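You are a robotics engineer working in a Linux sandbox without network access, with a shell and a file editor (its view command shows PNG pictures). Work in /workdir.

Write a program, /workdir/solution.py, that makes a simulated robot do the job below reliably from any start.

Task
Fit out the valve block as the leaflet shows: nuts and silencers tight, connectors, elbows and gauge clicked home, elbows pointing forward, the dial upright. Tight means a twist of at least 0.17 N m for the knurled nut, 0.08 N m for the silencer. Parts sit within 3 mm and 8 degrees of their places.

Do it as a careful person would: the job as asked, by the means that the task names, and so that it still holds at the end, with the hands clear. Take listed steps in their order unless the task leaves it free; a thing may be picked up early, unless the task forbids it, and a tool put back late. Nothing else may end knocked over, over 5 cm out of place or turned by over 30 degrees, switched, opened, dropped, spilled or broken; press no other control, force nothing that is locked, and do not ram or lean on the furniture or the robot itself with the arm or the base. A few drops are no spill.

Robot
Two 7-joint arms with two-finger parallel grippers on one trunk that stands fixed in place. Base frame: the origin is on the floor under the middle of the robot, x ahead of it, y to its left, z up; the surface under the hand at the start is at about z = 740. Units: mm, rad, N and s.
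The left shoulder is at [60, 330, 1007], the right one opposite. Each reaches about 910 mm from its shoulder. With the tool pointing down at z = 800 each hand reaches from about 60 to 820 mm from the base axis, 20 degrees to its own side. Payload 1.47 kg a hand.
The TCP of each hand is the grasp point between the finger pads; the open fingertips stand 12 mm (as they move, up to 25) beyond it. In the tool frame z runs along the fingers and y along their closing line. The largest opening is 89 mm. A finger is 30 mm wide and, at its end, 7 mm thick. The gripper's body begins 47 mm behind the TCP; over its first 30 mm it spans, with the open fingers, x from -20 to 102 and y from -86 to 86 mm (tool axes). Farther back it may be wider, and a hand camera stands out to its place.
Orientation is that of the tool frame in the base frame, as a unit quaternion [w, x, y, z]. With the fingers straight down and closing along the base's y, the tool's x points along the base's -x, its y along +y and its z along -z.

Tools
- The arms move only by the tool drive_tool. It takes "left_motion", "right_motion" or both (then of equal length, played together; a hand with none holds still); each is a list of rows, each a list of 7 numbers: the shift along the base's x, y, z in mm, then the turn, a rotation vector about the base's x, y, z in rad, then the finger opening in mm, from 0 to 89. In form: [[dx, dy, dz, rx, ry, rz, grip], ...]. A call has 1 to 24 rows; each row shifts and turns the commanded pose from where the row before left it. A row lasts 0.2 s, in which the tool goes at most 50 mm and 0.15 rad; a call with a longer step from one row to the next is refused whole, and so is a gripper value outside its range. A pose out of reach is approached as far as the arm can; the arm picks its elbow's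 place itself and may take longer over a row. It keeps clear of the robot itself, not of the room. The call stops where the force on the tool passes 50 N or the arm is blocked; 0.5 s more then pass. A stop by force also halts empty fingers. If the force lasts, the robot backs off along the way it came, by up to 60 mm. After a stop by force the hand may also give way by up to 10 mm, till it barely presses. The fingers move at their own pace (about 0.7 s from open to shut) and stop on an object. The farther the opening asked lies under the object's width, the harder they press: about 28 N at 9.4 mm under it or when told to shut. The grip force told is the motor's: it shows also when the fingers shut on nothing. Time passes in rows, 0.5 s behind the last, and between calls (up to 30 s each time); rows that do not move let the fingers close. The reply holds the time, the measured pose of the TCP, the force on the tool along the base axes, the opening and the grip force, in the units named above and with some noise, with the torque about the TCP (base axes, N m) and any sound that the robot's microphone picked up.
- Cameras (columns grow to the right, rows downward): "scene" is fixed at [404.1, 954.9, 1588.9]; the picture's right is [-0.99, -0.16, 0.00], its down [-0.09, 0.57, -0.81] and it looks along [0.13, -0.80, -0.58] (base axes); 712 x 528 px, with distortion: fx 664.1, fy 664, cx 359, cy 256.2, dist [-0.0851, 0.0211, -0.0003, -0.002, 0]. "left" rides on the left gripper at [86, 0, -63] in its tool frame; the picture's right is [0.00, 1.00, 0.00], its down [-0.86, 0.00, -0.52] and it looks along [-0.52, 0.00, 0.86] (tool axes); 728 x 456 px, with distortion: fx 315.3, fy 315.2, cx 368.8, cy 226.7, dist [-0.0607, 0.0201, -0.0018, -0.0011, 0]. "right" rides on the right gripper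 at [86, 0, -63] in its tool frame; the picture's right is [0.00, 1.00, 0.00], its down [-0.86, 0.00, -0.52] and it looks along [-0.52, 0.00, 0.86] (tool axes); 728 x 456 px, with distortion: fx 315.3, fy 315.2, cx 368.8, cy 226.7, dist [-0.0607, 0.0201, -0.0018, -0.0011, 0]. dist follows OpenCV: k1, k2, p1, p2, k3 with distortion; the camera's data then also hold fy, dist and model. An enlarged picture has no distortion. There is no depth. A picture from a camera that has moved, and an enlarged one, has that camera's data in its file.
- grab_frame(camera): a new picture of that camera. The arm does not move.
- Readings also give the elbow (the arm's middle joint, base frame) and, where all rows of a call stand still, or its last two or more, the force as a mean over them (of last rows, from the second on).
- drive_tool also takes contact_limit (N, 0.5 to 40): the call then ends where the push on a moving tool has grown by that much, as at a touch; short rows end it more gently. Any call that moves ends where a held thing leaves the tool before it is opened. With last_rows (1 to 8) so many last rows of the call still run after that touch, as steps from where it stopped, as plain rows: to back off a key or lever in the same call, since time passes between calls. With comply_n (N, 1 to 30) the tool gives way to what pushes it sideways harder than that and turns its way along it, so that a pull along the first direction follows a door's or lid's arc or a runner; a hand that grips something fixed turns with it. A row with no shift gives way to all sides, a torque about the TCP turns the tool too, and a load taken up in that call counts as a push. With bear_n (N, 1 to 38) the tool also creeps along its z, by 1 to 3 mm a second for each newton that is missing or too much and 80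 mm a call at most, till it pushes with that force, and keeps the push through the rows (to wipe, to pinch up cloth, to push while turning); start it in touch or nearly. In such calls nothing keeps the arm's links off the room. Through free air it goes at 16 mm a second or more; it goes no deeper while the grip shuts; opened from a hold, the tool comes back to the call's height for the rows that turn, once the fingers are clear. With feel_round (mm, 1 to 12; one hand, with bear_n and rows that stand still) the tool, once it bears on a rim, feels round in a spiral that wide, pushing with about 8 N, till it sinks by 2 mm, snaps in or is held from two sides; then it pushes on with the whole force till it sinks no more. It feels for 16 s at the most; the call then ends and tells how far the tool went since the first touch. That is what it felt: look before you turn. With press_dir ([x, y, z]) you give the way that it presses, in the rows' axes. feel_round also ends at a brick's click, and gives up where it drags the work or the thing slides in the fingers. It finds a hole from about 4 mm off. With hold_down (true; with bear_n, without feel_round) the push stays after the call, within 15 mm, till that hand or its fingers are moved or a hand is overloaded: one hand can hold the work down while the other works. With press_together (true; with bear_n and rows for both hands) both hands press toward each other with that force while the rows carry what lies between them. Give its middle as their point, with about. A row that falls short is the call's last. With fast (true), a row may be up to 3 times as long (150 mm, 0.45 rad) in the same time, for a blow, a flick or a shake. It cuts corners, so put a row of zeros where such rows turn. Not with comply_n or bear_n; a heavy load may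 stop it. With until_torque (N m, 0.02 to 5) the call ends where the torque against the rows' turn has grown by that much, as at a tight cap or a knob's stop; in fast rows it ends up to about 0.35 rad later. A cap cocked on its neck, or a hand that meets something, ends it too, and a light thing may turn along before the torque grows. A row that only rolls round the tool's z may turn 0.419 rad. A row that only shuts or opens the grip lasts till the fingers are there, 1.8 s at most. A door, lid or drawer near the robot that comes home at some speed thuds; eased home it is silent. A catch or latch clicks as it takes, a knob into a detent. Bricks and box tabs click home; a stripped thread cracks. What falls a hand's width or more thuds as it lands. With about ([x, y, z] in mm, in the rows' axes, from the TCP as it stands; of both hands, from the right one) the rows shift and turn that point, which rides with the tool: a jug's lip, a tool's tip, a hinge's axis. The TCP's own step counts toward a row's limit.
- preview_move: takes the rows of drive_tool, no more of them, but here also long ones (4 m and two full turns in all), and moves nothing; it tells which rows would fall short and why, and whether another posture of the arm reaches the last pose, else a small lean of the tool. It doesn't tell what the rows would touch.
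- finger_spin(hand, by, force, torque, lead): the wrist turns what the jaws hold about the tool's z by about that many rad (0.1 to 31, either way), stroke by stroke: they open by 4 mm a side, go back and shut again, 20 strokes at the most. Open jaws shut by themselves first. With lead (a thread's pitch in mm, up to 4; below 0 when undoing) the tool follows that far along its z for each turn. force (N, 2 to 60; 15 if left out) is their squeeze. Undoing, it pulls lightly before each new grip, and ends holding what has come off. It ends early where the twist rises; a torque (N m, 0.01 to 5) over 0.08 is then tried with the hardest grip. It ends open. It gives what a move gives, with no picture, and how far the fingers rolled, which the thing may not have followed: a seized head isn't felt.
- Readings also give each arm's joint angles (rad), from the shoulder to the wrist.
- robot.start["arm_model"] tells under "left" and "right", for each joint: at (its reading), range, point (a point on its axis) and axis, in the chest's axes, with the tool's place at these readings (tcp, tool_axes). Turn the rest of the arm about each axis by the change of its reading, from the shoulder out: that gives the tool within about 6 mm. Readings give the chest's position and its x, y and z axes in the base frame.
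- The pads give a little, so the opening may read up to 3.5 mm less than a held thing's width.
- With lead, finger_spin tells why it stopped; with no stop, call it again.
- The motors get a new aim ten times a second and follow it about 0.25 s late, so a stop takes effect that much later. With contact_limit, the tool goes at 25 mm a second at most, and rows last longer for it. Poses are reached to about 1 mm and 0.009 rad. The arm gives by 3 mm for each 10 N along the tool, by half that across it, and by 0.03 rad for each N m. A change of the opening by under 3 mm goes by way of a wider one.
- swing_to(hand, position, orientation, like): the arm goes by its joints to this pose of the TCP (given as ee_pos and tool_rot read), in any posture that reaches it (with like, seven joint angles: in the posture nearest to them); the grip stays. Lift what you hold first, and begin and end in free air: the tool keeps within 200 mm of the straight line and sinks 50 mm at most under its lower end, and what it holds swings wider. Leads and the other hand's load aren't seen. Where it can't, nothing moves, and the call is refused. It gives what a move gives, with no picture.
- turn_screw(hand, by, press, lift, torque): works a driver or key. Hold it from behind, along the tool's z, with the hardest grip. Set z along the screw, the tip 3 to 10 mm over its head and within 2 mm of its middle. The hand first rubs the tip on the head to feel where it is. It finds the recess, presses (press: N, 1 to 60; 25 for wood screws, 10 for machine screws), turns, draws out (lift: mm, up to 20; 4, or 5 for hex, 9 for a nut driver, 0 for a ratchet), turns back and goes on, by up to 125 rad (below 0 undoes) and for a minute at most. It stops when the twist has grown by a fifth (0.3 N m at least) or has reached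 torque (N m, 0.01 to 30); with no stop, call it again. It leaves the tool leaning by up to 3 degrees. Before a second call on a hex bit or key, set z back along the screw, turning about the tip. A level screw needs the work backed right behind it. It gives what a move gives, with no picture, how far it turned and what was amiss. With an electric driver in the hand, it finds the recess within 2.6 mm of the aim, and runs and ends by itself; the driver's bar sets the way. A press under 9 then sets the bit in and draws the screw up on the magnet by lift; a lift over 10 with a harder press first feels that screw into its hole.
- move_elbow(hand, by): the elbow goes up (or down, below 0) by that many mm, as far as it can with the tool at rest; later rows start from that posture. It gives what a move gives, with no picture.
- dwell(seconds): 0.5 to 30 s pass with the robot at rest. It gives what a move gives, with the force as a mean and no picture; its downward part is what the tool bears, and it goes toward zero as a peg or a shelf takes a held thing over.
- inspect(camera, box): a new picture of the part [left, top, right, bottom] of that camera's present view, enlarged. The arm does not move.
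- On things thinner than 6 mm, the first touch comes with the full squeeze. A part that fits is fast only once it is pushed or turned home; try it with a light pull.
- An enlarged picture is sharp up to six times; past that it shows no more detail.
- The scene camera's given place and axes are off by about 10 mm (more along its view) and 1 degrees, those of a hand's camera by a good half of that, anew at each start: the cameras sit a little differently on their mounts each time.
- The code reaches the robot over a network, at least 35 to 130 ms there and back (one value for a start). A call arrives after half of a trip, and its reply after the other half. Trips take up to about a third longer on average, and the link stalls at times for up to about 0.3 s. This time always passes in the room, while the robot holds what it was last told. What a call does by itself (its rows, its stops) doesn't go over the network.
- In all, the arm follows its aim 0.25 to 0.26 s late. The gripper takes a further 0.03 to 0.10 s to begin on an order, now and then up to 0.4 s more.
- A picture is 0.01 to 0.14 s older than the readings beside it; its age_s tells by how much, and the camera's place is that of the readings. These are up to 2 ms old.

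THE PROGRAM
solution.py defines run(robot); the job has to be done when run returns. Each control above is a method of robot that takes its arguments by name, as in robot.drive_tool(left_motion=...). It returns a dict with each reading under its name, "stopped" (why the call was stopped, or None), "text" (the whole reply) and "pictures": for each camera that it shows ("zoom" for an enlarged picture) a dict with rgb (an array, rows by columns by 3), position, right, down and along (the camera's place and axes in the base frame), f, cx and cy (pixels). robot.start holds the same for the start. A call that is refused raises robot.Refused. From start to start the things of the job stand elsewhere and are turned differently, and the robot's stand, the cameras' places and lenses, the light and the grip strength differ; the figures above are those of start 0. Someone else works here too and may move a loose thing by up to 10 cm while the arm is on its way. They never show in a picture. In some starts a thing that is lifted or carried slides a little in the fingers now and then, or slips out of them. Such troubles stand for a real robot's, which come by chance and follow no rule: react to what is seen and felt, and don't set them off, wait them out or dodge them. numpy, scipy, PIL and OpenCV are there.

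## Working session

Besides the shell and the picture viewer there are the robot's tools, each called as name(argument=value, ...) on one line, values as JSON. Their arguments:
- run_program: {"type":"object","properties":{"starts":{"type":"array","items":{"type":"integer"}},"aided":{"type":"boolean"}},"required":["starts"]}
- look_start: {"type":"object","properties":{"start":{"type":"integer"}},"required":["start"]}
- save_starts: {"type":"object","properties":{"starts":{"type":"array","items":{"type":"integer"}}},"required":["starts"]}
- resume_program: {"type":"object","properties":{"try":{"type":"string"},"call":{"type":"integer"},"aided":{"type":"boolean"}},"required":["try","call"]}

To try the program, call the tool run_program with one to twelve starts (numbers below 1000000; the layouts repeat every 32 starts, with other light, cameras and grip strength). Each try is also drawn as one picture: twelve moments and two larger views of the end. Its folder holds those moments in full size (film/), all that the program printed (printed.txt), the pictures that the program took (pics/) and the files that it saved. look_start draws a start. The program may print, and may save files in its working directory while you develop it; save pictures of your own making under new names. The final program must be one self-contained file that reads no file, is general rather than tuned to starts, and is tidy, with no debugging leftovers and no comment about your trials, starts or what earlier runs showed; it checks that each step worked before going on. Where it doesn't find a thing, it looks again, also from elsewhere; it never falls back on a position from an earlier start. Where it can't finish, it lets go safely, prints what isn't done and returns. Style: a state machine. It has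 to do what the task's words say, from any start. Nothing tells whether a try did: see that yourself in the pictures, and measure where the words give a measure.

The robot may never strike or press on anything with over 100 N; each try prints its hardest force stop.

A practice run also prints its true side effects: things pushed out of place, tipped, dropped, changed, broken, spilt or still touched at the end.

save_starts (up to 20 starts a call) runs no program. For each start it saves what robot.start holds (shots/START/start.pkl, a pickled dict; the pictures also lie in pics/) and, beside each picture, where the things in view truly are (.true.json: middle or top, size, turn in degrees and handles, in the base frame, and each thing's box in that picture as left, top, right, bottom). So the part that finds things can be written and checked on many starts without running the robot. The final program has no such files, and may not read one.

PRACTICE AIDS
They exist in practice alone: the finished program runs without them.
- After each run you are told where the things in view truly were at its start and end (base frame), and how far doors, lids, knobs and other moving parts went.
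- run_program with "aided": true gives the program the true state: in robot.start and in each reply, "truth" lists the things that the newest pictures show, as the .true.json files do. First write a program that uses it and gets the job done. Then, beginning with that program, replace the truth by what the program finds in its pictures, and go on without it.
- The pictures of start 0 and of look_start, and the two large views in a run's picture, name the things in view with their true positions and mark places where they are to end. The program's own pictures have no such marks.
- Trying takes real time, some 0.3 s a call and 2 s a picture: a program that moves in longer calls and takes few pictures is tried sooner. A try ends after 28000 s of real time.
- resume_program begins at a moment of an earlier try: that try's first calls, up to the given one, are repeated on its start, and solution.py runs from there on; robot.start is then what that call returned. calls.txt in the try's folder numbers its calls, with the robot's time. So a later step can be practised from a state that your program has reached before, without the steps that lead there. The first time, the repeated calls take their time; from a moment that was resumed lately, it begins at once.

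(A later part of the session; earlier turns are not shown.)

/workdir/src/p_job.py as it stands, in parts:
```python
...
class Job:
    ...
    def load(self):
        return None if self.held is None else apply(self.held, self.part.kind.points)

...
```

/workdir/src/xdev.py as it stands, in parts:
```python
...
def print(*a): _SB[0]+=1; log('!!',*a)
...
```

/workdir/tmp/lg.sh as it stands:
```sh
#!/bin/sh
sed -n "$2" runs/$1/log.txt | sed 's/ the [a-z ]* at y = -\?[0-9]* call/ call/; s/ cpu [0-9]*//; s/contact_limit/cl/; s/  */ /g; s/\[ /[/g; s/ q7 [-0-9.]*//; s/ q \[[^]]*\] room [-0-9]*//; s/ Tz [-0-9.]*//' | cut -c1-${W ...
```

```bash
cd /workdir && for d in runs/021_*; do echo "== $d"; grep -B3 'does not reach' $d/log.txt | grep -v '^--' | sed 's/ F \[[^]]*\]//; s/ rel \[[^]]*\]//; s/ cpu [0-9]*//; s/  */ /g' | grep -v '^!!' | cut -c1-190 | head -24; done
```

```text
== runs/021_start1
 109 drive r {'bear_n': 5} t176 [ 27.1 129.8 43.4] Tz -0.03 w 18.00 q [ 1.5 1.3 -1.5 1.6 1.3 1.5 3.1] room 104 | right hand out of reach, approached as far as the arm can: row 18 (row 18: jo
# tighten the silencer at y = 130 call 109
 110 drive r t178 [ 27.9 129.7 43.2] Tz 0.03 w 29.10 q [ 1.5 1.5 -1.6 1.6 1.5 1.6 3.1] room 104 
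 160 drive r {'bear_n': 5} t347 [ 18.7 -131.3 43. ] Tz 0.04 w 18.00 q [ 0.4 0.3 -0.3 2.2 0.1 0.7 3.1] room 104 | stops so far: 1, the hardest at 72 N
# tighten the silencer at y = -130 call 160
 161 drive r t349 [ 18.6 -131.2 42.9] Tz 0.01 w 29.50 q [ 0.4 0.3 -0.3 2.2 0.1 0.7 3.1] room 104 | stops so far: 1, the hardest at 72 N
 175 drive r t367 [ 28. -130.3 43.4] Tz -0.01 w 30.70 q [ 0.1 0.3 0. 2.1 -0. 0.7 0.8] room 111 | stops so far: 1, the hardest at 72 N
 176 swing r t368 [ 27.9 -130.2 42.1] Tz -0.03 w 30.70 q [ 0.1 0.3 0. 2.1 -0. 0.7 0.8] room 111 | stops so far: 1, the hardest at 72 N
 177 finge r {'by': 12, 'torque': 0.13} t407 [ 27.9 -130.8 39.8] Tz 0.03 w 27.50 q [ 0.9 0.4 -0.8 2.1 0.5 0.8 3.1] room 104 | stops so far: 1, the hardest at 72 N / fingers rolled: 12.008 / 
 192 drive r t430 [ 26.8 -128.8 42.3] Tz -0.02 w 30.20 q [ 0.1 0.3 0. 2.1 -0. 0.7 -1.3] room 114 | stops so far: 1, the hardest at 72 N
 193 swing r t430 [ 28. -130.4 41.1] Tz -0.01 w 30.20 q [ 0.1 0.3 0. 2.1 -0. 0.7 -1.3] room 114 | stops so far: 1, the hardest at 72 N
 194 finge r {'by': 12, 'torque': 0.13} t470 [ 28.3 -131.2 39.9] Tz 0.01 w 26.50 q [ 0.6 0.3 -0.5 2.1 0.2 0.7 1.2] room 124 | stops so far: 1, the hardest at 72 N / fingers rolled: 12.008 / 
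 392 drive r {'bear_n': 5} t1099 [ 28.6 -27.3 69.1] Tz 0.04 w 24.60 q [ 1.1 0.4 -0.8 2. 0.4 0.9 3.1] room 104 | stops so far: 1, the hardest at 72 N
# tighten the nut at y = -27 call 392
 393 drive r t1100 [ 28.6 -27.4 69.1] Tz 0.01 w 36.90 q [ 1.1 0.4 -0.8 2. 0.4 0.9 3.1] room 104 | stops so far: 1, the hardest at 72 N
 406 drive r t1120 [ 28.8 -28.9 69. ] Tz 0.01 w 37.00 q [ 0.4 0.3 -0. 2. 0. 0.8 -2.1] room 146 | stops so far: 1, the hardest at 72 N
 407 swing r t1121 [ 28.8 -28. 66.6] Tz -0.05 w 37.00 q [ 0.4 0.3 -0. 2. 0. 0.8 -2.1] room 148 | stops so far: 1, the hardest at 72 N
 408 finge r {'by': 12, 'torque': 0.25} t1161 [ 27.7 -27.3 64.4] Tz 0.05 w 37.60 q [ 0.6 0.3 -0.2 2. 0.1 0.8 0.4] room 153 | stops so far: 1, the hardest at 72 N / fingers rolled: 12.008 / s
 425 swing r t1178 [ 28.2 -27.9 66.6] Tz 0.01 w 37.30 q [ 0.3 0.3 0. 2. -0. 0.8 0.3] room 143 | stops so far: 1, the hardest at 72 N
 426 swing r t1179 [ 28.5 -27.7 66.8] Tz -0.01 w 37.30 q [ 0.3 0.3 0. 2. -0. 0.8 0.3] room 143 | stops so far: 1, the hardest at 72 N
 427 finge r {'by': 12, 'torque': 0.25} t1218 [ 28. -27.2 65.1] Tz 0.00 w 35.90 q [ 0.6 0.3 -0.3 2. 0.1 0.8 2.7] room 96 | stops so far: 1, the hardest at 72 N / fingers rolled: 12.008 / str
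 472 drive r t1346 [ 27.9 -81.2 72.6] Tz 0.04 w 36.90 q [ 0.3 0.3 -0.1 2.1 0. 0.8 0.6] room 133 | stops so far: 1, the hardest at 72 N
 473 swing r t1347 [ 28.2 -81.3 67.2] Tz 0.02 w 36.90 q [ 0.3 0.3 -0.1 2.1 0. 0.8 0.6] room 134 | stops so far: 1, the hardest at 72 N
 474 finge r {'by': 12, 'torque': 0.25} t1387 [ 27.6 -81.5 64.4] Tz 0.00 w 37.60 q [ 0.9 0.4 -0.7 2.1 0.3 0.8 3. ] room 102 | stops so far: 1, the hardest at 72 N / fingers rolled: 12.008 / 
== runs/021_start11
 97 drive r {'bear_n': 5} t243 [ 27.5 -129.4 43.3] Tz -0.03 w 17.70 q [ 1.3 1.3 -1.5 1.8 1.4 1.5 3.1] room 104 | right hand out of reach, approached as far as the arm can: row 15 (row 15: jo
# tighten the silencer at y = -130 call 97
 98 drive r t244 [ 27.8 -129.7 43.2] Tz -0.02 w 29.60 q [ 1.2 1.5 -1.7 1.8 1.5 1.6 3.1] room 103 
 113 drive r t266 [ 28.5 -131.2 42.1] Tz -0.01 w 30.80 q [ 0.2 0.5 0. 1.9 0. 0.8 -0.7] room 83 
 114 swing r t267 [ 28.6 -129.9 42.1] Tz 0.03 w 30.80 q [ 0.2 0.5 0. 1.9 0. 0.8 -0.7] room 83 
 115 finge r {'by': 12, 'torque': 0.13} t306 [ 28. -129.9 40.6] Tz 0.00 w 27.60 q [ 0.5 0.5 -0.3 1.9 0.2 0.8 1.7] room 103 | fingers rolled: 12.008 / strokes: 5
 286 drive r {'bear_n': 5} t786 [27.1 27.7 69.3] Tz -0.04 w 24.90 q [ 1.4 1.4 -1.6 1.5 1.4 1.6 3.1] room 104 | right hand out of reach, approached as far as the arm can: row 18 (row 18: join
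# tighten the nut at y = 27 call 286
 287 drive r t787 [28.2 27.3 68.4] Tz 0.03 w 36.50 q [ 1.4 1.5 -1.7 1.5 1.5 1.7 3.1] room 103 
 301 swing r t809 [28.1 26.8 67.7] Tz 0.01 w 36.70 q [ 0.4 0.6 0. 1.6 -0. 0.9 -2.5] room 130 
 302 swing r t810 [28.4 27.7 67.9] Tz 0.03 w 36.70 q [ 0.4 0.6 0. 1.6 -0. 0.9 -2.5] room 130 
 303 finge r {'by': 12, 'torque': 0.25} t850 [27.9 27.5 65.2] Tz 0.00 w 37.30 q [ 0.5 0.6 -0.1 1.6 0. 0.9 0. ] room 154 | fingers rolled: 12.008 / strokes: 5
 316 drive r t863 [29.9 27.5 69.1] Tz -0.01 w 36.40 q [ 0.5 0.6 -0. 1.6 0. 0.9 0.2] room 145 
 317 swing r t864 [30. 27.6 66.9] Tz 0.01 w 36.40 q [ 0.5 0.6 -0. 1.6 0. 0.9 0.2] room 147 
 318 finge r {'by': 12, 'torque': 0.25} t904 [28.3 28. 65. ] Tz 0.01 w 37.50 q [ 0.8 0.6 -0.4 1.6 0.3 1. 2.6] room 93 | fingers rolled: 12.008 / strokes: 5
 404 drive r {'bear_n': 5} t1052 [ 27.5 -26.5 69.3] Tz 0.01 w 23.60 q [ 1.3 1.3 -1.6 1.7 1.3 1.5 3.1] room 104 | right hand out of reach, approached as far as the arm can: row 10 (row 10: jo
# tighten the nut at y = -27 call 404
 405 drive r t1053 [ 27.5 -26.4 68.5] Tz -0.06 w 35.80 q [ 1.3 1.5 -1.7 1.6 1.4 1.7 3.1] room 103 
 418 drive r t1072 [ 28.5 -26.8 68.6] Tz 0.00 w 36.60 q [ 0.4 0.5 0. 1.7 -0. 0.9 -2.6] room 118 
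 419 swing r t1072 [ 28.4 -26.6 67.5] Tz 0.00 w 36.60 q [ 0.4 0.5 0. 1.7 -0. 0.9 -2.6] room 119 
 420 finge r {'by': 12, 'torque': 0.25} t1113 [ 27.9 -26.5 65.3] Tz 0.00 w 37.80 q [ 0.5 0.5 -0.1 1.8 0. 0.9 -0.1] room 131 | fingers rolled: 12.008 / strokes: 5
 434 swing r t1129 [ 28.6 -25.3 66.5] Tz -0.01 w 36.80 q [ 0.4 0.5 0. 1.7 -0. 0.9 -0. ] room 122 
 435 swing r t1130 [ 29.4 -26.7 66.8] Tz 0.01 w 36.80 q [ 0.4 0.5 0. 1.7 -0. 0.9 -0. ] room 121 
 436 finge r {'by': 12, 'torque': 0.25} t1170 [ 28.2 -26.2 65. ] Tz -0.03 w 37.50 q [ 0.7 0.5 -0.4 1.7 0.2 0.9 2.4] room 92 | fingers rolled: 12.008 / strokes: 5
== runs/021_start12
== runs/021_start3
 66 drive l {'bear_n': 5} t113 [ 27.4 130.1 41.7] Tz 0.03 w 17.50 q [ 0. 1.2 1. 0.9 -0.9 1.4 -3.1] room 108 
# tighten the silencer at y = 130 call 66
 67 drive l t114 [ 27.3 130. 41.7] Tz -0.01 w 29.70 q [ 0. 1.2 1. 0.9 -0.9 1.4 -3.1] room 108 
 313 drive r {'bear_n': 5} t683 [29.1 85.8 68.9] Tz -0.03 w 24.90 q [ 0.6 1.2 -0.4 0.6 0.4 1.4 2.1] room 94 
# tighten the nut at y = 81 call 313
 314 drive r t684 [29.1 85.8 68.8] Tz 0.01 w 36.60 q [ 0.6 1.2 -0.4 0.6 0.4 1.4 2.1] room 94 
# reseat the nut at y = 81 call 326
# tighten the nut at y = 81 call 326
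 327 drive r t702 [18. 77. 68.] Tz 0.05 w 36.50 q [ 0.4 1. 0.1 0.8 -0.1 1.3 0.1] room 158 
 518 drive r {'bear_n': 5} t1118 [ 28.2 -27. 67.7] Tz -0.01 w 24.00 q [ 0.9 1.3 -1.4 1.1 1.2 1.5 3.1] room 104 | right hand out of reach, approached as far as the arm can: row 16 (row 16: jo
# tighten the nut at y = -27 call 518
 519 drive r t1120 [ 28.2 -27.1 67.6] Tz 0.01 w 37.20 q [ 0.9 1.3 -1.4 1.1 1.3 1.5 3.1] room 104 
 534 drive r t1143 [ 26.7 -28.8 67.8] Tz -0.01 w 36.60 q [ 0.3 0.8 0. 1.2 -0. 1.1 -0.1] room 129 | stops so far: 1, the hardest at 53 N
 535 swing r t1144 [ 27.2 -27.3 66.4] Tz 0.00 w 36.60 q [ 0.3 0.8 0. 1.2 -0. 1.1 -0.1] room 131 | stops so far: 1, the hardest at 53 N
 536 finge r {'by': 12, 'torque': 0.25} t1184 [ 28.5 -26.7 64.9] Tz 0.00 w 37.80 q [ 0.5 0.9 -0.4 1.2 0.3 1.2 2.3] room 92 | stops so far: 1, the hardest at 53 N / fingers rolled: 12.008 / s
== runs/021_start8
 71 drive l {'bear_n': 5} t118 [ 27.6 129.5 43.5] Tz 0.03 w 17.90 q [ 0.4 1.1 0.5 0.8 -0.4 1.3 -3.1] room 108 
# tighten the silencer at y = 130 call 71
 72 drive l t119 [ 27.7 129.4 43.6] Tz -0.01 w 30.40 q [ 0.4 1.1 0.5 0.8 -0.5 1.3 -3.1] room 108 
 87 drive r t140 [ 29.1 129.9 42.4] Tz 0.01 w 29.90 q [ 0.4 0.8 0. 1.4 -0. 1. -1. ] room 155 
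 88 swing r t140 [ 29. 129.9 41.2] Tz 0.01 w 29.90 q [ 0.4 0.8 0. 1.4 -0. 1. -1. ] room 155 
 89 finge r {'by': 12, 'torque': 0.13} t178 [ 28.7 129.3 39.1] Tz 0.05 w 27.40 q [ 0.6 0.8 -0.3 1.4 0.2 1. 1.4] room 113 | fingers rolled: 12.008 / strokes: 5
 252 drive r t594 [29. 81.1 68.7] Tz -0.02 w 36.50 q [ 0.7 0.7 -0.4 1.5 0.3 1. -0.2] room 158 
 253 swing r t595 [28.9 81.1 67.5] Tz -0.01 w 36.50 q [ 0.7 0.7 -0.4 1.5 0.3 1. -0.2] room 158 
 254 finge r {'by': 12, 'torque': 0.25} t635 [28.2 80.6 65.7] Tz 0.02 w 37.60 q [ 0.7 0.7 -0.5 1.5 0.4 1. 2.4] room 92 | fingers rolled: 12.008 / strokes: 5
 356 drive r t1173 [ 33. -83.3 68.2] Tz 0.00 w 36.00 q [ 0.3 0.6 -0.2 1.7 0.2 0.9 0.4] room 154 
 357 swing r t1173 [ 28.2 -81.1 66.8] Tz 0.00 w 36.00 q [ 0.3 0.6 -0.2 1.7 0.2 0.9 0.4] room 154 
 358 finge r {'by': 12, 'torque': 0.25} t1213 [ 28.1 -81.1 65.6] Tz 0.00 w 37.20 q [ 0.6 0.6 -0.6 1.7 0.4 1. 2.9] room 98 | fingers rolled: 12.008 / strokes: 5
== runs/021_start9
 257 swing r t606 [28.6 80.2 67.4] Tz -0.01 w 37.20 q [ 0.7 0.6 -0.3 1.6 0.2 1. 0.2] room 158 
 258 swing r t607 [28.6 81.3 67.3] Tz -0.04 w 37.20 q [ 0.7 0.6 -0.3 1.6 0.2 1. 0.2] room 158 
 259 finge r {'by': 12, 'torque': 0.25} t647 [27.9 80.8 65. ] Tz 0.05 w 36.20 q [ 0.8 0.6 -0.5 1.6 0.3 1. 2.7] room 96 | fingers rolled: 12.008 / strokes: 5
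 303 drive r {'bear_n': 5} t803 [28.7 27.1 68.2] Tz -0.02 w 24.20 q [ 1. 0.7 -0.8 1.7 0.5 1. 3.1] room 104 
# tighten the nut at y = 27 call 303
 304 drive r t804 [28.6 26.9 68.1] Tz 0.02 w 37.00 q [ 1. 0.7 -0.8 1.7 0.5 1. 3.1] room 104 
 320 drive r t827 [30. 26.7 68.4] Tz 0.02 w 36.80 q [ 0.4 0.5 0. 1.7 -0. 0.9 -2.4] room 134 
 321 swing r t828 [29.9 26.6 67.4] Tz 0.01 w 36.80 q [ 0.4 0.5 0. 1.7 -0. 0.9 -2.4] room 134 
 322 finge r {'by': 12, 'torque': 0.25} t868 [28.4 27.3 65.8] Tz 0.00 w 38.00 q [ 0.5 0.5 -0.1 1.7 0.1 0.9 0.1] room 158 | fingers rolled: 12.008 / strokes: 5
 335 drive r t883 [29. 27.5 67.1] Tz 0.00 w 37.30 q [ 0.4 0.5 0. 1.7 -0. 0.9 -0.1] room 158 
 336 swing r t884 [28.9 27.6 66. ] Tz -0.01 w 37.30 q [ 0.4 0.5 0. 1.7 -0. 0.9 -0.1] room 158 
 337 finge r {'by': 12, 'torque': 0.25} t924 [28.4 27.1 63.2] Tz 0.00 w 35.80 q [ 0.7 0.5 -0.3 1.7 0.2 0.9 2.3] room 93 | fingers rolled: 12.008 / strokes: 5
```

```bash
cd /workdir && cat src/n_plan.py
```

```text
# ---------------------------------------------------------------------------- planning a move

TILTS = np.radians(np.arange(-165, 181, 15))
GAPS = ((6.0, 4.5, 0.0), (4.0, 3.0, 0.25), (2.5, 1.5, 0.7))     # of each pad from the part and from others, and the cost
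STEEPEST = math.radians(62)
STAGING_SPOTS = ([(RACK_X, y, RACK_TOP) for y in (22, -22, 67, -67, 112, -117)]
                 + [(-88, y, BENCH_Z) for y in (0, 60, -60, 120, -120)])


class Grips:
    """All ways to grip a kind of part: the tool's poses in the part's frame, and the pads' distances."""

    def __init__(self, kind):
        rows = []
        for rank, hold in enumerate(kind.holds):
            pads = pad_points(hold.width + 1.5)
            for tilt, depth, side in itertools.product(TILTS, hold.depths, (0, 5, -5, 10, -10)):
                in_pad = turn(tilt * Y) @ shift(side, 0, depth - fingertip(hold.width))
                tools = shift(*hold.middle) @ np.array(hold.turns) @ in_pad
                free = distance_to([(kind.shape, HERE)], spread_out(tools[:1 if len(tools) > 12 else None], pads)).min(1) > 0
                cost = 0.003 * side ** 2 + 0.07 * (hold.depths[0] - depth) + 0.1 * rank * (1 + rank)
                rows += [(tool, hold.width, cost) for tool in tools[np.resize(free, len(tools))]]
        self.tools, self.widths, self.costs = map(np.array, zip(*rows))
        self.axial = (self.tools[:, 2, 2] < -0.999) & (self.widths >= min(14, kind.holds[0].width))


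grips_of = functools.lru_cache(None)(Grips)


@dataclass
class Move:
    """A plan to take a part and set it down."""
    part: Part
    arm: Arm
    grip: int               # its place in the kind's Grips
    tool: np.ndarray        # the tool's pose in the part's frame
    width: float            # between the pads
    gaps: tuple             # of each pad from the part, before taking it and after letting it go
    goal: np.ndarray        # the part's pose in the end
    purpose: str            # "fit", "hole", "ground" or "drag"
    entry: float            # how far over its goal the part may first touch


def lean_costs(tools, askew_limit=0.42):
    """What it costs that tools are not upright; infinite where they cannot come straight down round a part."""
    lean, askew = np.arccos(np.clip(-tools[..., 2, 2], -1, 1)), np.abs(tools[..., 2, 1])
    return np.where((lean < STEEPEST) & (askew < askew_limit), lean + lean ** 4 + 4 * askew ** 2 + askew, np.inf)


def posture_costs(joints):
    """What it costs that the wrist is nearly straight or at its last turn, or that the arm is nearly stretched."""
    return 1.0 * (joints[:, 5] < 0.3) + 0.3 * (np.abs(joints[:, 6]) > 2.7) + 0.5 * np.maximum(1.1 - joints[:, 3], 0)


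def finger_gaps(tools, widths, relief, own=None):
    """For poses of the tool: the row of GAPS with which the hand has room to open, or -1. own: the part's relief."""
    rows = np.full(len(tools), -1)
    for width in np.unique(widths):
        left = np.flatnonzero(widths == width)
        left = left[relief.clears(spread_out(tools[left], pad_points(width)), 1.5, 1.0)]
        for row, (gap, margin, _) in enumerate(GAPS):
            pads = spread_out(tools[left], pad_points(width + 2 * gap))
            free = relief.clears(pads, margin, 1.0)
            if own:
                free &= own.clears(pads, 1.0, 0.5)
            free[free] = relief.clears(spread_out(tools[left[free]], body_points(width + 2 * gap)), 7.5, 5)
            rows[left[free]], left = row, left[~free]
    return rows


def spun(pose, yaws):
    """A pose, turned by each of some angles about the upright line through its origin."""
    return [nudge(pose, np.r_[0, 0, 0, yaw * Z], pose[:3, 3]) for yaw in yaws]


class Planner:
    """Chooses the arm, the grip and the place for the next move of a part."""

    def __init__(self, world, pilot):
        self.world, self.pilot = world, pilot

    def reaches(self, arm, tools, hover):
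        """At which poses the arm can work, and stand some way above."""
        joints, found = self.pilot.postures(arm, tools)
        if found.any():
            upper, fine = self.pilot.postures(arm, raised(tools[found], hover))
            found[found] = fine & (np.abs(upper - joints[found]).max(1) < 0.6)
        return joints, found

    def picks(self, part, allowed, relief):
        """The ways to take a part with some of its grips, as rows of arm, grip, row of GAPS, cost and joints."""
        grips = grips_of(part.kind)
        costs = grips.costs + lean_costs(part.pose @ grips.tools)
        chosen = np.flatnonzero(allowed & np.isfinite(costs))
        own = Relief([part.item], part.heart, 70, 1.0, -999)
        gaps = finger_gaps(part.pose @ grips.tools[chosen], grips.widths[chosen], relief, own)
        chosen, gaps = chosen[gaps >= 0], gaps[gaps >= 0]
        costs = costs[chosen] + np.array(GAPS)[gaps, 2]
        rows = []
        for index, arm in enumerate(self.pilot.arms):
            for batch in np.array_split(np.argsort(costs), len(costs) // 250 + 1):
                joints, found = self.reaches(arm, part.pose @ grips.tools[chosen[batch]], 42)
                effort = 0.02 * norm(joints - arm.joints) + posture_costs(joints)
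                rows += np.column_stack([np.full(len(batch), index), chosen[batch], gaps[batch],
                                         costs[batch] + effort, joints])[found].tolist()
                if sum(row[0] == index for row in rows) > 400:
                    break
        return np.reshape(rows, (-1, 11))

    def moves(self, part, picks, goals, goal_costs, entry, purpose, relief, askew_limit=0.1):
        """Pairings of a pick with a goal that the hand has room and reach for: the cheapest, then ever others."""
        grips, goals = grips_of(part.kind), np.reshape(goals, (-1, 4, 4))
        arms, chosen, gaps = picks[:, :3].astype(int).T
        tools = np.float32(goals) @ np.float32(grips.tools[chosen, None])
        costs = picks[:, 3:4] + goal_costs + lean_costs(tools, askew_limit)
        order = np.argsort(costs, None)[:min(np.isfinite(costs).sum(), 6000)]
        used = np.zeros(len(goals), bool)
        for batch in np.array_split(order, len(order) // 300 + 1):
            pick, goal = np.unravel_index(batch[~used[batch % max(len(goals), 1)]], costs.shape)
            rows = finger_gaps(tools[pick, goal], grips.widths[chosen[pick]], relief)
            totals = np.where(rows < 0, np.inf, costs[pick, goal] + 0.5 * np.array(GAPS)[rows, 2])
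            for index, arm in enumerate(self.pilot.arms):
                mine = np.flatnonzero((arms[pick] == index) & (rows >= 0))
                joints, found = self.reaches(arm, np.float64(tools[pick[mine], goal[mine]]), entry + 18)
                totals[mine] += np.where(found, 0.06 * norm(joints - picks[pick[mine], 4:]) + posture_costs(joints), np.inf)
            for best in np.argsort(totals)[:np.isfinite(totals).sum()]:
                if not used[goal[best]]:
                    grip, pose = chosen[pick[best]], goals[goal[best]]
                    yield Move(part, self.pilot.arms[arms[pick[best]]], grip, grips.tools[grip], grips.widths[grip],
                               (GAPS[gaps[pick[best]]][0], GAPS[rows[best]][0]), pose, purpose, entry)
                    used |= (norm((goals - pose)[:, :3, 3]) < 35) & (goals[:, :3, 2] @ pose[:3, 2] > 0.7)

    def to_seat(self, part, seat, relief):
        """A move straight to the seat, with the fingers along the part's axis. A slight lean lengthens the reach."""
        kind = part.kind
        picks = self.picks(part, grips_of(kind).axial, relief)
        on_rack = part.pose[2, 2] > 0.99 and part.pose[2, 3] > RACK_TOP - 2
        for lean in (0, 0.025, 0.05) if on_rack else (0,):
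            goals = [nudge(goal, np.r_[0, 0, 0, 0, -lean, 0], goal[:3, 3] + seat.entry / 2 * Z)
                     for goal in spun(seat.place, np.arange(0, 6.28, kind.period or math.pi / 12))]
            for move in self.moves(part, picks, goals, 0.0, seat.entry, "fit", relief):
                return move
        return None

    @staticmethod
    def free_spots(part, spots, relief):
        """Those of some spots that have room for a part, the roomiest first, with their costs."""
        free = []
        for rank, spot in enumerate(spots):
            rings = [rod(radius, 0, 0)[:24] + spot for radius in part.kind.shape.radius * np.array([0, 0.5, 1, 1.6, 2.2])]
            blocked = relief.at(np.array(rings), 7.5).max(1) > spot[2] + 1.5
            if not blocked[:3].any() and norm((part.heart - spot)[:2]) > 15:
                free.append((0.02 * rank + 0.3 * (spot[2] < RACK_TOP) + 0.2 * blocked.sum(), spot))
        return sorted(free)[:4]

    def into_holes(self, part, picks, relief):
        """Moves that stand a part with its stem in a hole of the rack. It may be let go a little short."""
        holes = [(RACK_X, y, RACK_TOP) for radius in part.kind.holes for y, bore in RACK_HOLES if bore == radius]
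        rows = [(goal, cost + 0.06 * short) for cost, spot in self.free_spots(part, holes, relief) for short in (0, 2, 4)
                for goal in spun(raised(shift(*spot), part.kind.proud + short), np.arange(12) * math.pi / 6)]
        return self.moves(part, picks, [row[0] for row in rows], np.array([row[1] for row in rows]),
                          part.kind.stem - part.kind.proud, "hole", relief)

    def onto_spots(self, part, picks, relief, rests, askew_limit=0.1):
        """Moves to a free spot, where the part is to stand or lie in one of some ways."""
        kind = part.kind
        rests = [shift(*(depth_below(kind, rest[None, :3, :3]) * Z - apply(rest, kind.heart))) @ rest for rest in rests]
        rows = [(pose @ rest, cost) for cost, spot in self.free_spots(part, STAGING_SPOTS, relief)
                for pose in spun(shift(*spot), np.arange(12) * math.pi / 6) for rest in rests]
        return self.moves(part, picks, [row[0] for row in rows], np.array([row[1] for row in rows]), 3.0, "ground",
                          relief, askew_limit)

    def aside(self, part, picks, relief):
        """Moves to a free spot that do not tilt the part."""
        return self.onto_spots(part, picks, relief, [frame(part.pose[:3, :3])], 0.45)

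    def towards_seat(self, part, seat, relief, stops):
        """The first move of a way to the seat with so many stops at most: aside, lying down, then upright."""
        move = self.to_seat(part, seat, relief)
        if move or not stops:
            return move
        picks = self.picks(part, True, relief)
        upright = self.into_holes(part, picks, relief) if part.kind.holes else self.onto_spots(part, picks, relief, [UPRIGHT])
        lying = self.onto_spots(part, picks, relief, part.kind.sides)
        for left, moves in enumerate((upright, lying, self.aside(part, picks, relief))[:stops]):
            for move in itertools.islice(moves, 4):
                settled = raised(move.goal, (RACK_TOP + part.kind.proud - move.goal[2, 3]) * (move.purpose == "hole"))
                if self.towards_seat(Part(part.kind, settled), seat, relief, left):
                    return move
        return None

    def make_room(self, part):
        """A move that takes away a loose neighbour which keeps the fingers from a part."""
        near = [other for other in self.world.loose() if other is not part
                and norm(other.heart - part.heart) < 15 + part.kind.shape.radius + other.kind.shape.radius]
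        if near and len(self.picks(part, True, self.world.relief(without=[part, *near]))):
            for other in sorted(near, key=lambda other: norm(other.heart - part.heart)):
                relief = self.world.relief(without=[other])
                for move in self.aside(other, self.picks(other, True, relief), relief):
                    return move
        return None

    def sliding_ways(self, part, relief):
        """The straight ways on which a part can slide, as rows of shifts; those that end in most room first."""
        points, ways = apply(part.pose, part.kind.points), []
        for angle, length in itertools.product(np.arange(24) * math.pi / 12, (20, 35, 55)):
            track = np.linspace(0, length, length // 3)[:, None, None] * (math.cos(angle), math.sin(angle), 0)
            rubs = (relief.at(points + track) > points[:, 2] + 1.5).mean(1)
            crowd = np.mean([relief.at(points + track[-1], margin) > points[:, 2].min() + 3 for margin in (7.5, 15, 22)])
            end = part.heart + track[-1]
            if rubs.max() < rubs[0] + 0.015 and end[0, 0] > -230 and relief.at(end)[0] > points[:, 2].min() - 12:
                ways.append((crowd + 0.002 * length - 0.015 * min(distance_to(self.world.tall(), end)[0], 70), track))
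        return [track for _, track in sorted(ways, key=lambda way: way[0])]

    def drag(self, part, relief):
        """A move that slides a part under the shut fingertips."""
        points = apply(part.pose, part.kind.points)
        top = points[(points[:, 2] - 0.5 * norm((points - part.heart)[:, :2])).argmax(), 2]
        tools = np.array([shift(*part.heart) @ spin @ turn(lean * Y) @ shift(12 * np.sign(lean), side, -fingertip(0))
                          for lean in (0, 0.25, -0.25, 0.5, -0.5) for side in (0, 4, -4) for spin in ALL_ROUND])
        tools[:, 2, 3] += top - spread_out(tools, pad_points(0))[..., 2].min(1)
        for track in self.sliding_ways(part, relief)[:12]:
            free = tools[np.all([relief.clears(spread_out(tools, pad_points(0)) + step, 3.0, 2)
                                 & relief.clears(spread_out(tools, body_points(0)) + step, 7.5, 8) for step in track], 0)]
            for arm in self.pilot.arms if len(free) else ():
                (starts, fine), (ends, also) = (self.reaches(arm, shift(*step[0]) @ free, 42) for step in track[[0, -1]])
                for tool in free[fine & also & (np.abs(ends - starts).max(1) < 0.6)]:
                    goal = shift(*track[-1, 0]) @ part.pose
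                    return Move(part, arm, 0, inverse(part.pose) @ tool, 0, (0, 0), goal, "drag", 0)
        return None

    def put_down(self, move):
        """Another goal for the part that was taken with a move: any free spot."""
        part, relief = move.part, self.world.relief()
        picks = np.array([[self.pilot.arms.index(move.arm), move.grip, 0, 0, *move.arm.joints]])
        rests = part.kind.sides if part.kind.holes else [UPRIGHT]
        return next(itertools.chain(self.onto_spots(part, picks, relief, rests), self.aside(part, picks, relief)), None)

    def plan(self, part, seat, failures):
        """The next move that brings a part nearer to a seat, or None. After failures to take it, it is given more room."""
        relief = self.world.relief(without=[part])
        more_room = failures % 3 == 2 and not seat.has_entered(part.pose) and (self.make_room(part) or self.drag(part, relief))
        return more_room or self.towards_seat(part, seat, relief, 3) or self.make_room(part) or self.drag(part, relief)
```

```bash
cd /workdir && python3 -c "
import pickle,numpy as np
s=pickle.load(open('shots/0/start.pkl','rb'))
for h in('left','right'): print(h,np.round(s['arm_model'][h]['range'],2).tolist())
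"; for d in runs/021_*; do grep -oP 'room -?\d+' $d/log.txt | sort -k2 -n | uniq -c | head -3 | tr '\n' ' '; echo; done; W=170 tmp/lg.sh 021_start11 '500,530p'; W=170 tmp/lg.sh 021_start1 '755,880p'
```

```text
left [[-3.05, 3.05], [-2.02, 2.06], [-3.05, 3.05], [-0.05, 3.16], [-3.05, 3.05], [-1.66, 3.11], [-3.05, 3.05]]
right [[-3.05, 3.05], [-2.02, 2.06], [-3.05, 3.05], [-0.05, 3.16], [-3.05, 3.05], [-1.66, 3.11], [-3.05, 3.05]]
      3 room 12       2 room 13       6 room 14 
      1 room 16       1 room 17       3 room 19 
      1 room 11       2 room 12       2 room 13 
      2 room 14       8 room 15       1 room 16 
      1 room 12       4 room 13       3 room 14 
      2 room 16       4 room 18       7 room 19 
 317 swing r t864 [30. 27.6 66.9] F [0.4 -0.6 0.8] w 36.40 
 318 finge r {'by': 12, 'torque': 0.25} t904 [28.3 28. 65. ] F [-0.3 -0.4 0.1] w 37.50 | fingers rolled: 12.008 / strokes: 5
!! the nut at y = 27: the right arm does not reach
# recover call 318
 319 drive r {'cl': 15} t906 [28.9 27.8 86.2] F [0. 0.4 -0.1] w 37.50 
 320 swing r t906 [28.6 27.6 91.3] F [0. -0.4 -0.5] w 37.50 
# choose call 320
# examine call 320
 321 drive r t908 [28.6 27.6 91.1] F [-0.5 0. 0.5] w 88.70 
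 322 swing r t909 [25.5 22.4 138.8] F [0.7 0. 0.3] w 88.70 
 pic 323 r eye [-29. -43. 192.] at [30. 28. 47.]
 fit nut 1 0.93 0.60 [-0.2 -2.13 0.22] [0.01 -0. -7.2 ]
 fit connector 1 0.90 0.92 [-0.17 -0.36 -0.05] [-0.01 0.01 -5.99]
 part [29.38 28.93 39.33] tilt 0 True 0.83 0.93 move right fit 24.50 (6.0, 6.0) lean [0. 0.] tool [0. 0. 27.9] goal [28. 27. 34.]
# approach call 323
 324 drive r t912 [25.6 22.2 137.9] F [0.1 -0.1 0.3] w 36.30 
 325 swing r t913 [30. 28.8 80.1] F [0.2 -0.3 0. ] w 36.30 
 326 swing r t914 [29.4 29.4 76.2] F [-0.7 0.4 0.3] w 36.30 
 pic 327 r eye [-14. -44. 130.] at [29. 29. 39.]
 fit nut 1 0.80 0.60 [0.13 0.89 0.55] [0.01 -0.01 -0.01]
 328 swing r t915 [29.6 30.2 76.9] F [-0.3 -0.4 -0.9] w 36.30 
# grasp call 328
 329 drive r {'cl': 5} t916 [29.6 30.3 60.8] F [-0.1 0.2 -0.6] w 36.30 
 330 drive r t917 [29.7 30.1 60.9] F [0.7 0.2 0.4] w 24.80 
# carry call 330
 331 drive r {'cl': 15} t919 [29.7 30.1 60.8] rel [1.43 2.73 -1.32] F [0.7 -1.5 0.5] w 24.80 STOP row 3: 
!! the nut at y = 27: the right hand is caught
# recover call 331
 332 drive r t920 [29.7 30.1 60.8] rel [1.43 2.73 -1.32] F [0.6 0.3 -0.8] w 24.80 
# carry call 332
 333 drive r {'cl': 15} t921 [29.7 30.1 60.8] rel [1.43 2.73 -1.32] F [0.6 0.7 0.3] w 24.80 STOP row 3: 
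# screw call 470
 471 drive r {'bear_n': 5} t1345 [27.9 -81.2 72.6] rel [-1.38 0.61 6.35] F [-4.4 0.3 5.4] w 24.90 | stops so far: 1, the hardest at 72 N
# tighten call 471
 472 drive r t1346 [27.9 -81.2 72.6] F [0. 0. -0.1] w 36.90 | stops so far: 1, the hardest at 72 N
 473 swing r t1347 [28.2 -81.3 67.2] F [1. -0.8 0.2] w 36.90 | stops so far: 1, the hardest at 72 N
 474 finge r {'by': 12, 'torque': 0.25} t1387 [27.6 -81.5 64.4] F [0.3 0. 0.1] w 37.60 | stops so far: 1, the hardest at 72 N / fingers rolled: 12.008 / strokes: 5
!! the nut at y = -81: the right arm does not reach
# recover call 474
 475 drive r {'cl': 15} t1389 [27.4 -81.1 85.3] F [0.5 0.6 -0.6] w 37.60 | stops so far: 1, the hardest at 72 N
 476 swing r t1396 [23.8 -72.1 234.3] F [-1.2 -1.3 -0.4] w 37.60 | stops so far: 1, the hardest at 72 N
# choose call 476
# examine call 476
 477 drive r t1398 [23.8 -72.1 234.3] F [0.1 0.7 1.3] w 88.60 | stops so far: 1, the hardest at 72 N
 478 swing r t1399 [20. -80. 138.8] F [0.3 0.6 -0.1] w 88.60 | stops so far: 1, the hardest at 72 N
 pic 479 r eye [-63. -66. 201.] at [27. -81. 48.]
 fit nut 1 1.00 0.59 [0.5 -0.2 -0.3] [0. 0. 1.17]
 part [27.33 -81.09 47.24] tilt 0 True 0.60 1.00 move right fit 24.50 (6.0, 6.0) lean [0. 0.] tool [0. 0. 27.9] goal [28. -81. 34.]
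# approach call 479
 480 drive r t1402 [19.9 -80.1 138.7] F [-0.2 -0.5 0.3] w 35.70 | stops so far: 1, the hardest at 72 N
 481 swing r t1403 [27.7 -80.8 88.6] F [-0.5 -0.3 0.7] w 35.70 | stops so far: 1, the hardest at 72 N
 482 swing r t1404 [27.7 -80.4 84.4] F [-0.1 1.3 -0.7] w 35.70 | stops so far: 1, the hardest at 72 N
 pic 483 r eye [-49. -45. 147.] at [27. -81. 47.]
 fit nut 1 0.91 0.60 [0.06 0.17 -0.35] [0.01 0.01 1.02]
 484 swing r t1405 [27.6 -80.7 83.6] F [0. -1.1 0.1] w 35.70 | stops so far: 1, the hardest at 72 N
# grasp call 484
 485 drive r {'cl': 5} t1406 [26.5 -80.5 67.9] F [-0.2 0. 0.3] w 35.70 | stops so far: 1, the hardest at 72 N
 486 drive r t1407 [26.5 -80.7 68.2] F [-1. -0.6 0.8] w 24.70 | stops so far: 1, the hardest at 72 N
# reseat call 486
# tighten call 486
 487 drive r t1408 [26.5 -80.7 68.2] F [0.1 -1.4 0.8] w 36.80 | stops so far: 1, the hardest at 72 N
 488 swing r t1409 [27.5 -80.8 66.8] F [-0.2 -0.2 -0.2] w 36.80 | stops so far: 1, the hardest at 72 N
 489 finge r {'by': 12, 'torque': 0.25} t1448 [27.7 -81.2 65.1] F [-0.4 0.2 -0.7] w 38.20 | stops so far: 1, the hardest at 72 N / fingers rolled: 12.008 / strokes: 5
!! the nut at y = -81: the right arm does not reach
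# recover call 489
 490 drive r {'cl': 15} t1450 [28.5 -81.6 83.3] F [1. 0.3 0.4] w 38.20 | stops so far: 1, the hardest at 72 N
 491 swing r t1451 [28.5 -81.5 88.5] F [-0.6 -0.4 0.5] w 38.20 | stops so far: 1, the hardest at 72 N
# choose call 491
# examine call 491
 492 drive r t1452 [28.7 -81.3 87.8] F [-0.2 -0.2 0.2] w 88.60 | stops so far: 1, the hardest at 72 N
 493 swing r t1453 [34.9 -82.2 138.9] F [0.1 -0.5 -0.3] w 88.60 | stops so far: 1, the hardest at 72 N
 pic 494 r eye [118. -97. 201.] at [27. -81. 47.]
 fit nut 1 0.73 0.59 [2. -0.52 -0.14] [0. 0. 1.51]
 fit nut 1 0.61 0.59 [-0.19 0.46 -0.14] [-0. 0. 1.84]
 fit nut 1 0.97 0.59 [-1.63 0.34 -3.52] [0.67 0.78 0.02]
 fit nut 1 0.90 0.59 [-2.91 0.87 -5.57] [0.29 1.31 1.21]
 fit nut 1 0.93 0.38 [1.15 -0.08 1.97] [-6.44 2.06 5.07]
 fit nut 1 0.77 0.38 [-0.58 -0.32 -0.2 ] [-3.18 -9.78 1.95]
 fit nut 1 0.91 0.38 [0.9 -0.84 0.75] [7.87 -4.48 -4.59]
 part [26.7 -81.03 42.53] tilt 175 False 0.48 0.93 move right drag 0 (0, 0) lean [0. 0.] tool [-1.72 2.12 -24.78] goal [26.67 -136.66 49.61]
# approach call 494
 495 drive r t1466 [34.9 -82. 138.4] F [-0.7 0.2 -0.1] w 0.00 | stops so far: 1, the hardest at 72 N
 496 swing r t1470 [27.3 -80.9 94.5] F [0. -0.3 0.9] w 0.00 | stops so far: 1, the hardest at 72 N
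 497 swing r t1471 [26.3 -81.3 81.8] F [0.5 0.2 -0.4] w 0.00 | stops so far: 1, the hardest at 72 N
 pic 498 r eye [-47. -121. 145.] at [27. -81. 43.]
 fit nut 1 0.94 0.24 [2.54 0.8 0.65] [-0.34 -0.1 0.13]
 499 swing r t1472 [29.6 -80.3 82. ] F [0.1 -0.8 -0.8] w 0.00 | stops so far: 1, the hardest at 72 N
# drag call 499
 500 drive r {'cl': 2} t1474 [29.6 -80.7 74.6] F [-0.8 -0.6 0.8] w 0.00 STOP row 7: | stops so far: 1, the hardest at 72 N
 501 drive r {'bear_n': 4} t1478 [29.1 -133.1 61.2] F [0.2 2.5 2.6] w 0.00 | stops so far: 1, the hardest at 72 N
 502 drive r {'cl': 15} t1480 [27. -135.3 80.3] F [1.2 -0.4 -0.3] w 0.00 | stops so far: 1, the hardest at 72 N
 503 swing r t1480 [26.6 -135.4 85.5] F [-0.4 0. -0.1] w 0.00 | stops so far: 1, the hardest at 72 N
# choose call 503
# examine call 503
 504 drive r t1482 [26.5 -135.5 85.3] F [0.1 0.4 -0.2] w 88.80 | stops so far: 1, the hardest at 72 N
 505 swing r t1484 [25.5 -142.9 134.6] F [0.3 0.4 0.5] w 88.80 | stops so far: 1, the hardest at 72 N
 pic 506 r eye [11. -226. 197.] at [27. -136. 43.]
 507 swing r t1487 [33.3 -137.3 134.1] F [-0.2 -0.1 0.3] w 88.80 | stops so far: 1, the hardest at 72 N
 pic 508 r eye [116. -152. 197.] at [27. -136. 43.]
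 fit nut 2 0.64 0.07 [-0.93 -0.53 0.28] [-0.45 0.43 -3.18]
!! the nut at y = -81: the part is not where it was
# search call 508
 509 swing r t1491 [-13.8 -129.7 211.5] F [0.5 0.4 0.2] w 88.80 | stops so far: 1, the hardest at 72 N
 pic 510 r eye [25. -138. 309.] at [27. -136. -30.]
 511 swing r t1494 [-203.3 -54.8 171.7] F [-0.4 0.2 -0.5] w 88.80 | stops so far: 1, the hardest at 72 N
 pic 512 r eye [-163. -63. 269.] at [-163. -61. -30.]
 513 swing r t1496 [-106.2 -72.7 211.9] F [-0.1 0.1 0.2] w 88.80 | stops so far: 1, the hardest at 72 N
 pic 514 r eye [-67. -81. 309.] at [-66. -78. -30.]
 515 swing r t1498 [81.5 -119.9 211.2] F [0.1 0.6 -0.3] w 88.80 | stops so far: 1, the hardest at 72 N
 pic 516 r eye [121. -128. 309.] at [121. -125. -30.]
 517 swing r t1499 [60.3 -241. 212.2] F [0. -1. 0.6] w 88.80 | stops so far: 1, the hardest at 72 N
 pic 518 r eye [100. -250. 309.] at [100. -247. -30.]
 519 swing r t1502 [-106.3 -320.2 212.2] F [-0.1 -0.1 -0.5] w 88.80 | stops so far: 1, the hardest at 72 N
 pic 520 r eye [-67. -328. 309.] at [-67. -327. -30.]
 521 swing r t1505 [-233.2 -268.2 211.9] F [0.2 -0.1 0.5] w 88.80 | stops so far: 1, the hardest at 72 N
 pic 522 r eye [-196. -256. 309.] at [-196. -254. -30.]
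 523 swing r t1507 [-248.9 -221. 313.9] F [0.6 0.3 -0.4] w 88.80 | stops so far: 1, the hardest at 72 N
 524 swing l t1509 [-161.8 104.7 171.5] F [-0.3 -0.1 -0.1] w 89.00 | stops so far: 1, the hardest at 72 N
 pic 525 l eye [-200. 111. 256.] at [-202. 112. -30.]
 526 swing l t1511 [17.5 114.1 172.2] F [0.5 0.3 -0.3] w 89.00 | stops so far: 1, the hardest at 72 N
 pic 527 l eye [-19. 101. 257.] at [-21. 99. -30.]
 528 swing l t1516 [36.2 108.6 211.8] F [0.2 -0.3 0.3] w 89.00 | stops so far: 1, the hardest at 72 N
 pic 529 l eye [75. 101. 297.] at [76. 103. -30.]
 530 swing l t1518 [61.2 336.9 171.5] F [-0.2 -0.2 -0.7] w 89.00 | stops so far: 1, the hardest at 72 N
 pic 531 l eye [100. 330. 257.] at [101. 331. -30.]
 532 swing l t1519 [-37. 325. 170.8] F [0.1 -0.7 0. ] w 89.00 | stops so far: 1, the hardest at 72 N
 pic 533 l eye [2. 318. 256.] at [3. 319. -30.]
 534 swing l t1521 [-248.2 338.9 211.9] F [-0.4 0.2 -0.4] w 89.00 | stops so far: 1, the hardest at 72 N
 pic 535 l eye [-209. 332. 297.] at [-209. 333. -30.]
!! the nut at y = -81: no such part is in sight
# recover call 535
# choose call 535
# search call 535
 536 swing l t1527 [-249.8 538.8 312.8] F [0.4 0.3 1.1] w 89.00 | stops so far: 1, the hardest at 72 N
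 537 swing r t1530 [66.4 -142.1 171.5] F [0.9 -0.1 -0.3] w 88.80 | stops so far: 1, the hardest at 72 N
 pic 538 r eye [27. -134. 269.] at [27. -136. -30.]
 539 swing r t1533 [-127.5 -67.2 212.2] F [0.1 -0.3 0.6] w 88.80 | stops so far: 1, the hardest at 72 N
 pic 540 r eye [-167. -59. 309.] at [-167. -61. -30.]
 541 swing r t1535 [47.8 -150.4 211.2] F [0. -0.3 -0.3] w 88.80 | stops so far: 1, the hardest at 72 N
 pic 542 r eye [8. -142. 308.] at [8. -144. -30.]
 543 swing r t1540 [57.4 -52.6 211.8] F [-0.3 -0.2 0.1] w 88.80 | stops so far: 1, the hardest at 72 N
 pic 544 r eye [97. -60. 309.] at [97. -58. -30.]
 545 swing r t1542 [70.9 -296.2 212.1] F [-0.7 -0.9 0.1] w 88.80 | stops so far: 1, the hardest at 72 N
 pic 546 r eye [111. -305. 309.] at [111. -302. -30.]
 547 swing r t1544 [-30.9 -320.5 212.6] F [-0.7 -0.2 0.7] w 88.80 | stops so far: 1, the hardest at 72 N
 pic 548 r eye [9. -328. 309.] at [9. -326. -30.]
 549 swing r t1548 [-176.3 -319. 172. ] F [-0.1 0.1 0.2] w 88.80 | stops so far: 1, the hardest at 72 N
 pic 550 r eye [-215. -331. 269.] at [-214. -334. -30.]
 551 swing r t1555 [-248.3 -220.8 313. ] F [1.2 -0.6 -0.3] w 88.80 | stops so far: 1, the hardest at 72 N
 552 swing l t1557 [-171.2 66.9 171.8] F [0.3 0.4 -0.3] w 89.00 | stops so far: 1, the hardest at 72 N
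 pic 553 l eye [-210. 74. 257.] at [-211. 74. -30.]
 554 swing l t1558 [-14.7 84.7 171.9] F [1.1 -0.4 -0.7] w 89.00 | stops so far: 1, the hardest at 72 N
 pic 555 l eye [-52. 72. 257.] at [-53. 70. -30.]
 556 swing l t1563 [47. 72.8 211.7] F [0. 0. 0.7] w 89.00 | stops so far: 1, the hardest at 72 N
 pic 557 l eye [86. 66. 297.] at [87. 67. -30.]
 558 swing l t1565 [52. 261.4 172. ] F [0.4 0.4 -0.2] w 89.00 | stops so far: 1, the hardest at 72 N
 pic 559 l eye [91. 254. 257.] at [92. 255. -30.]
```

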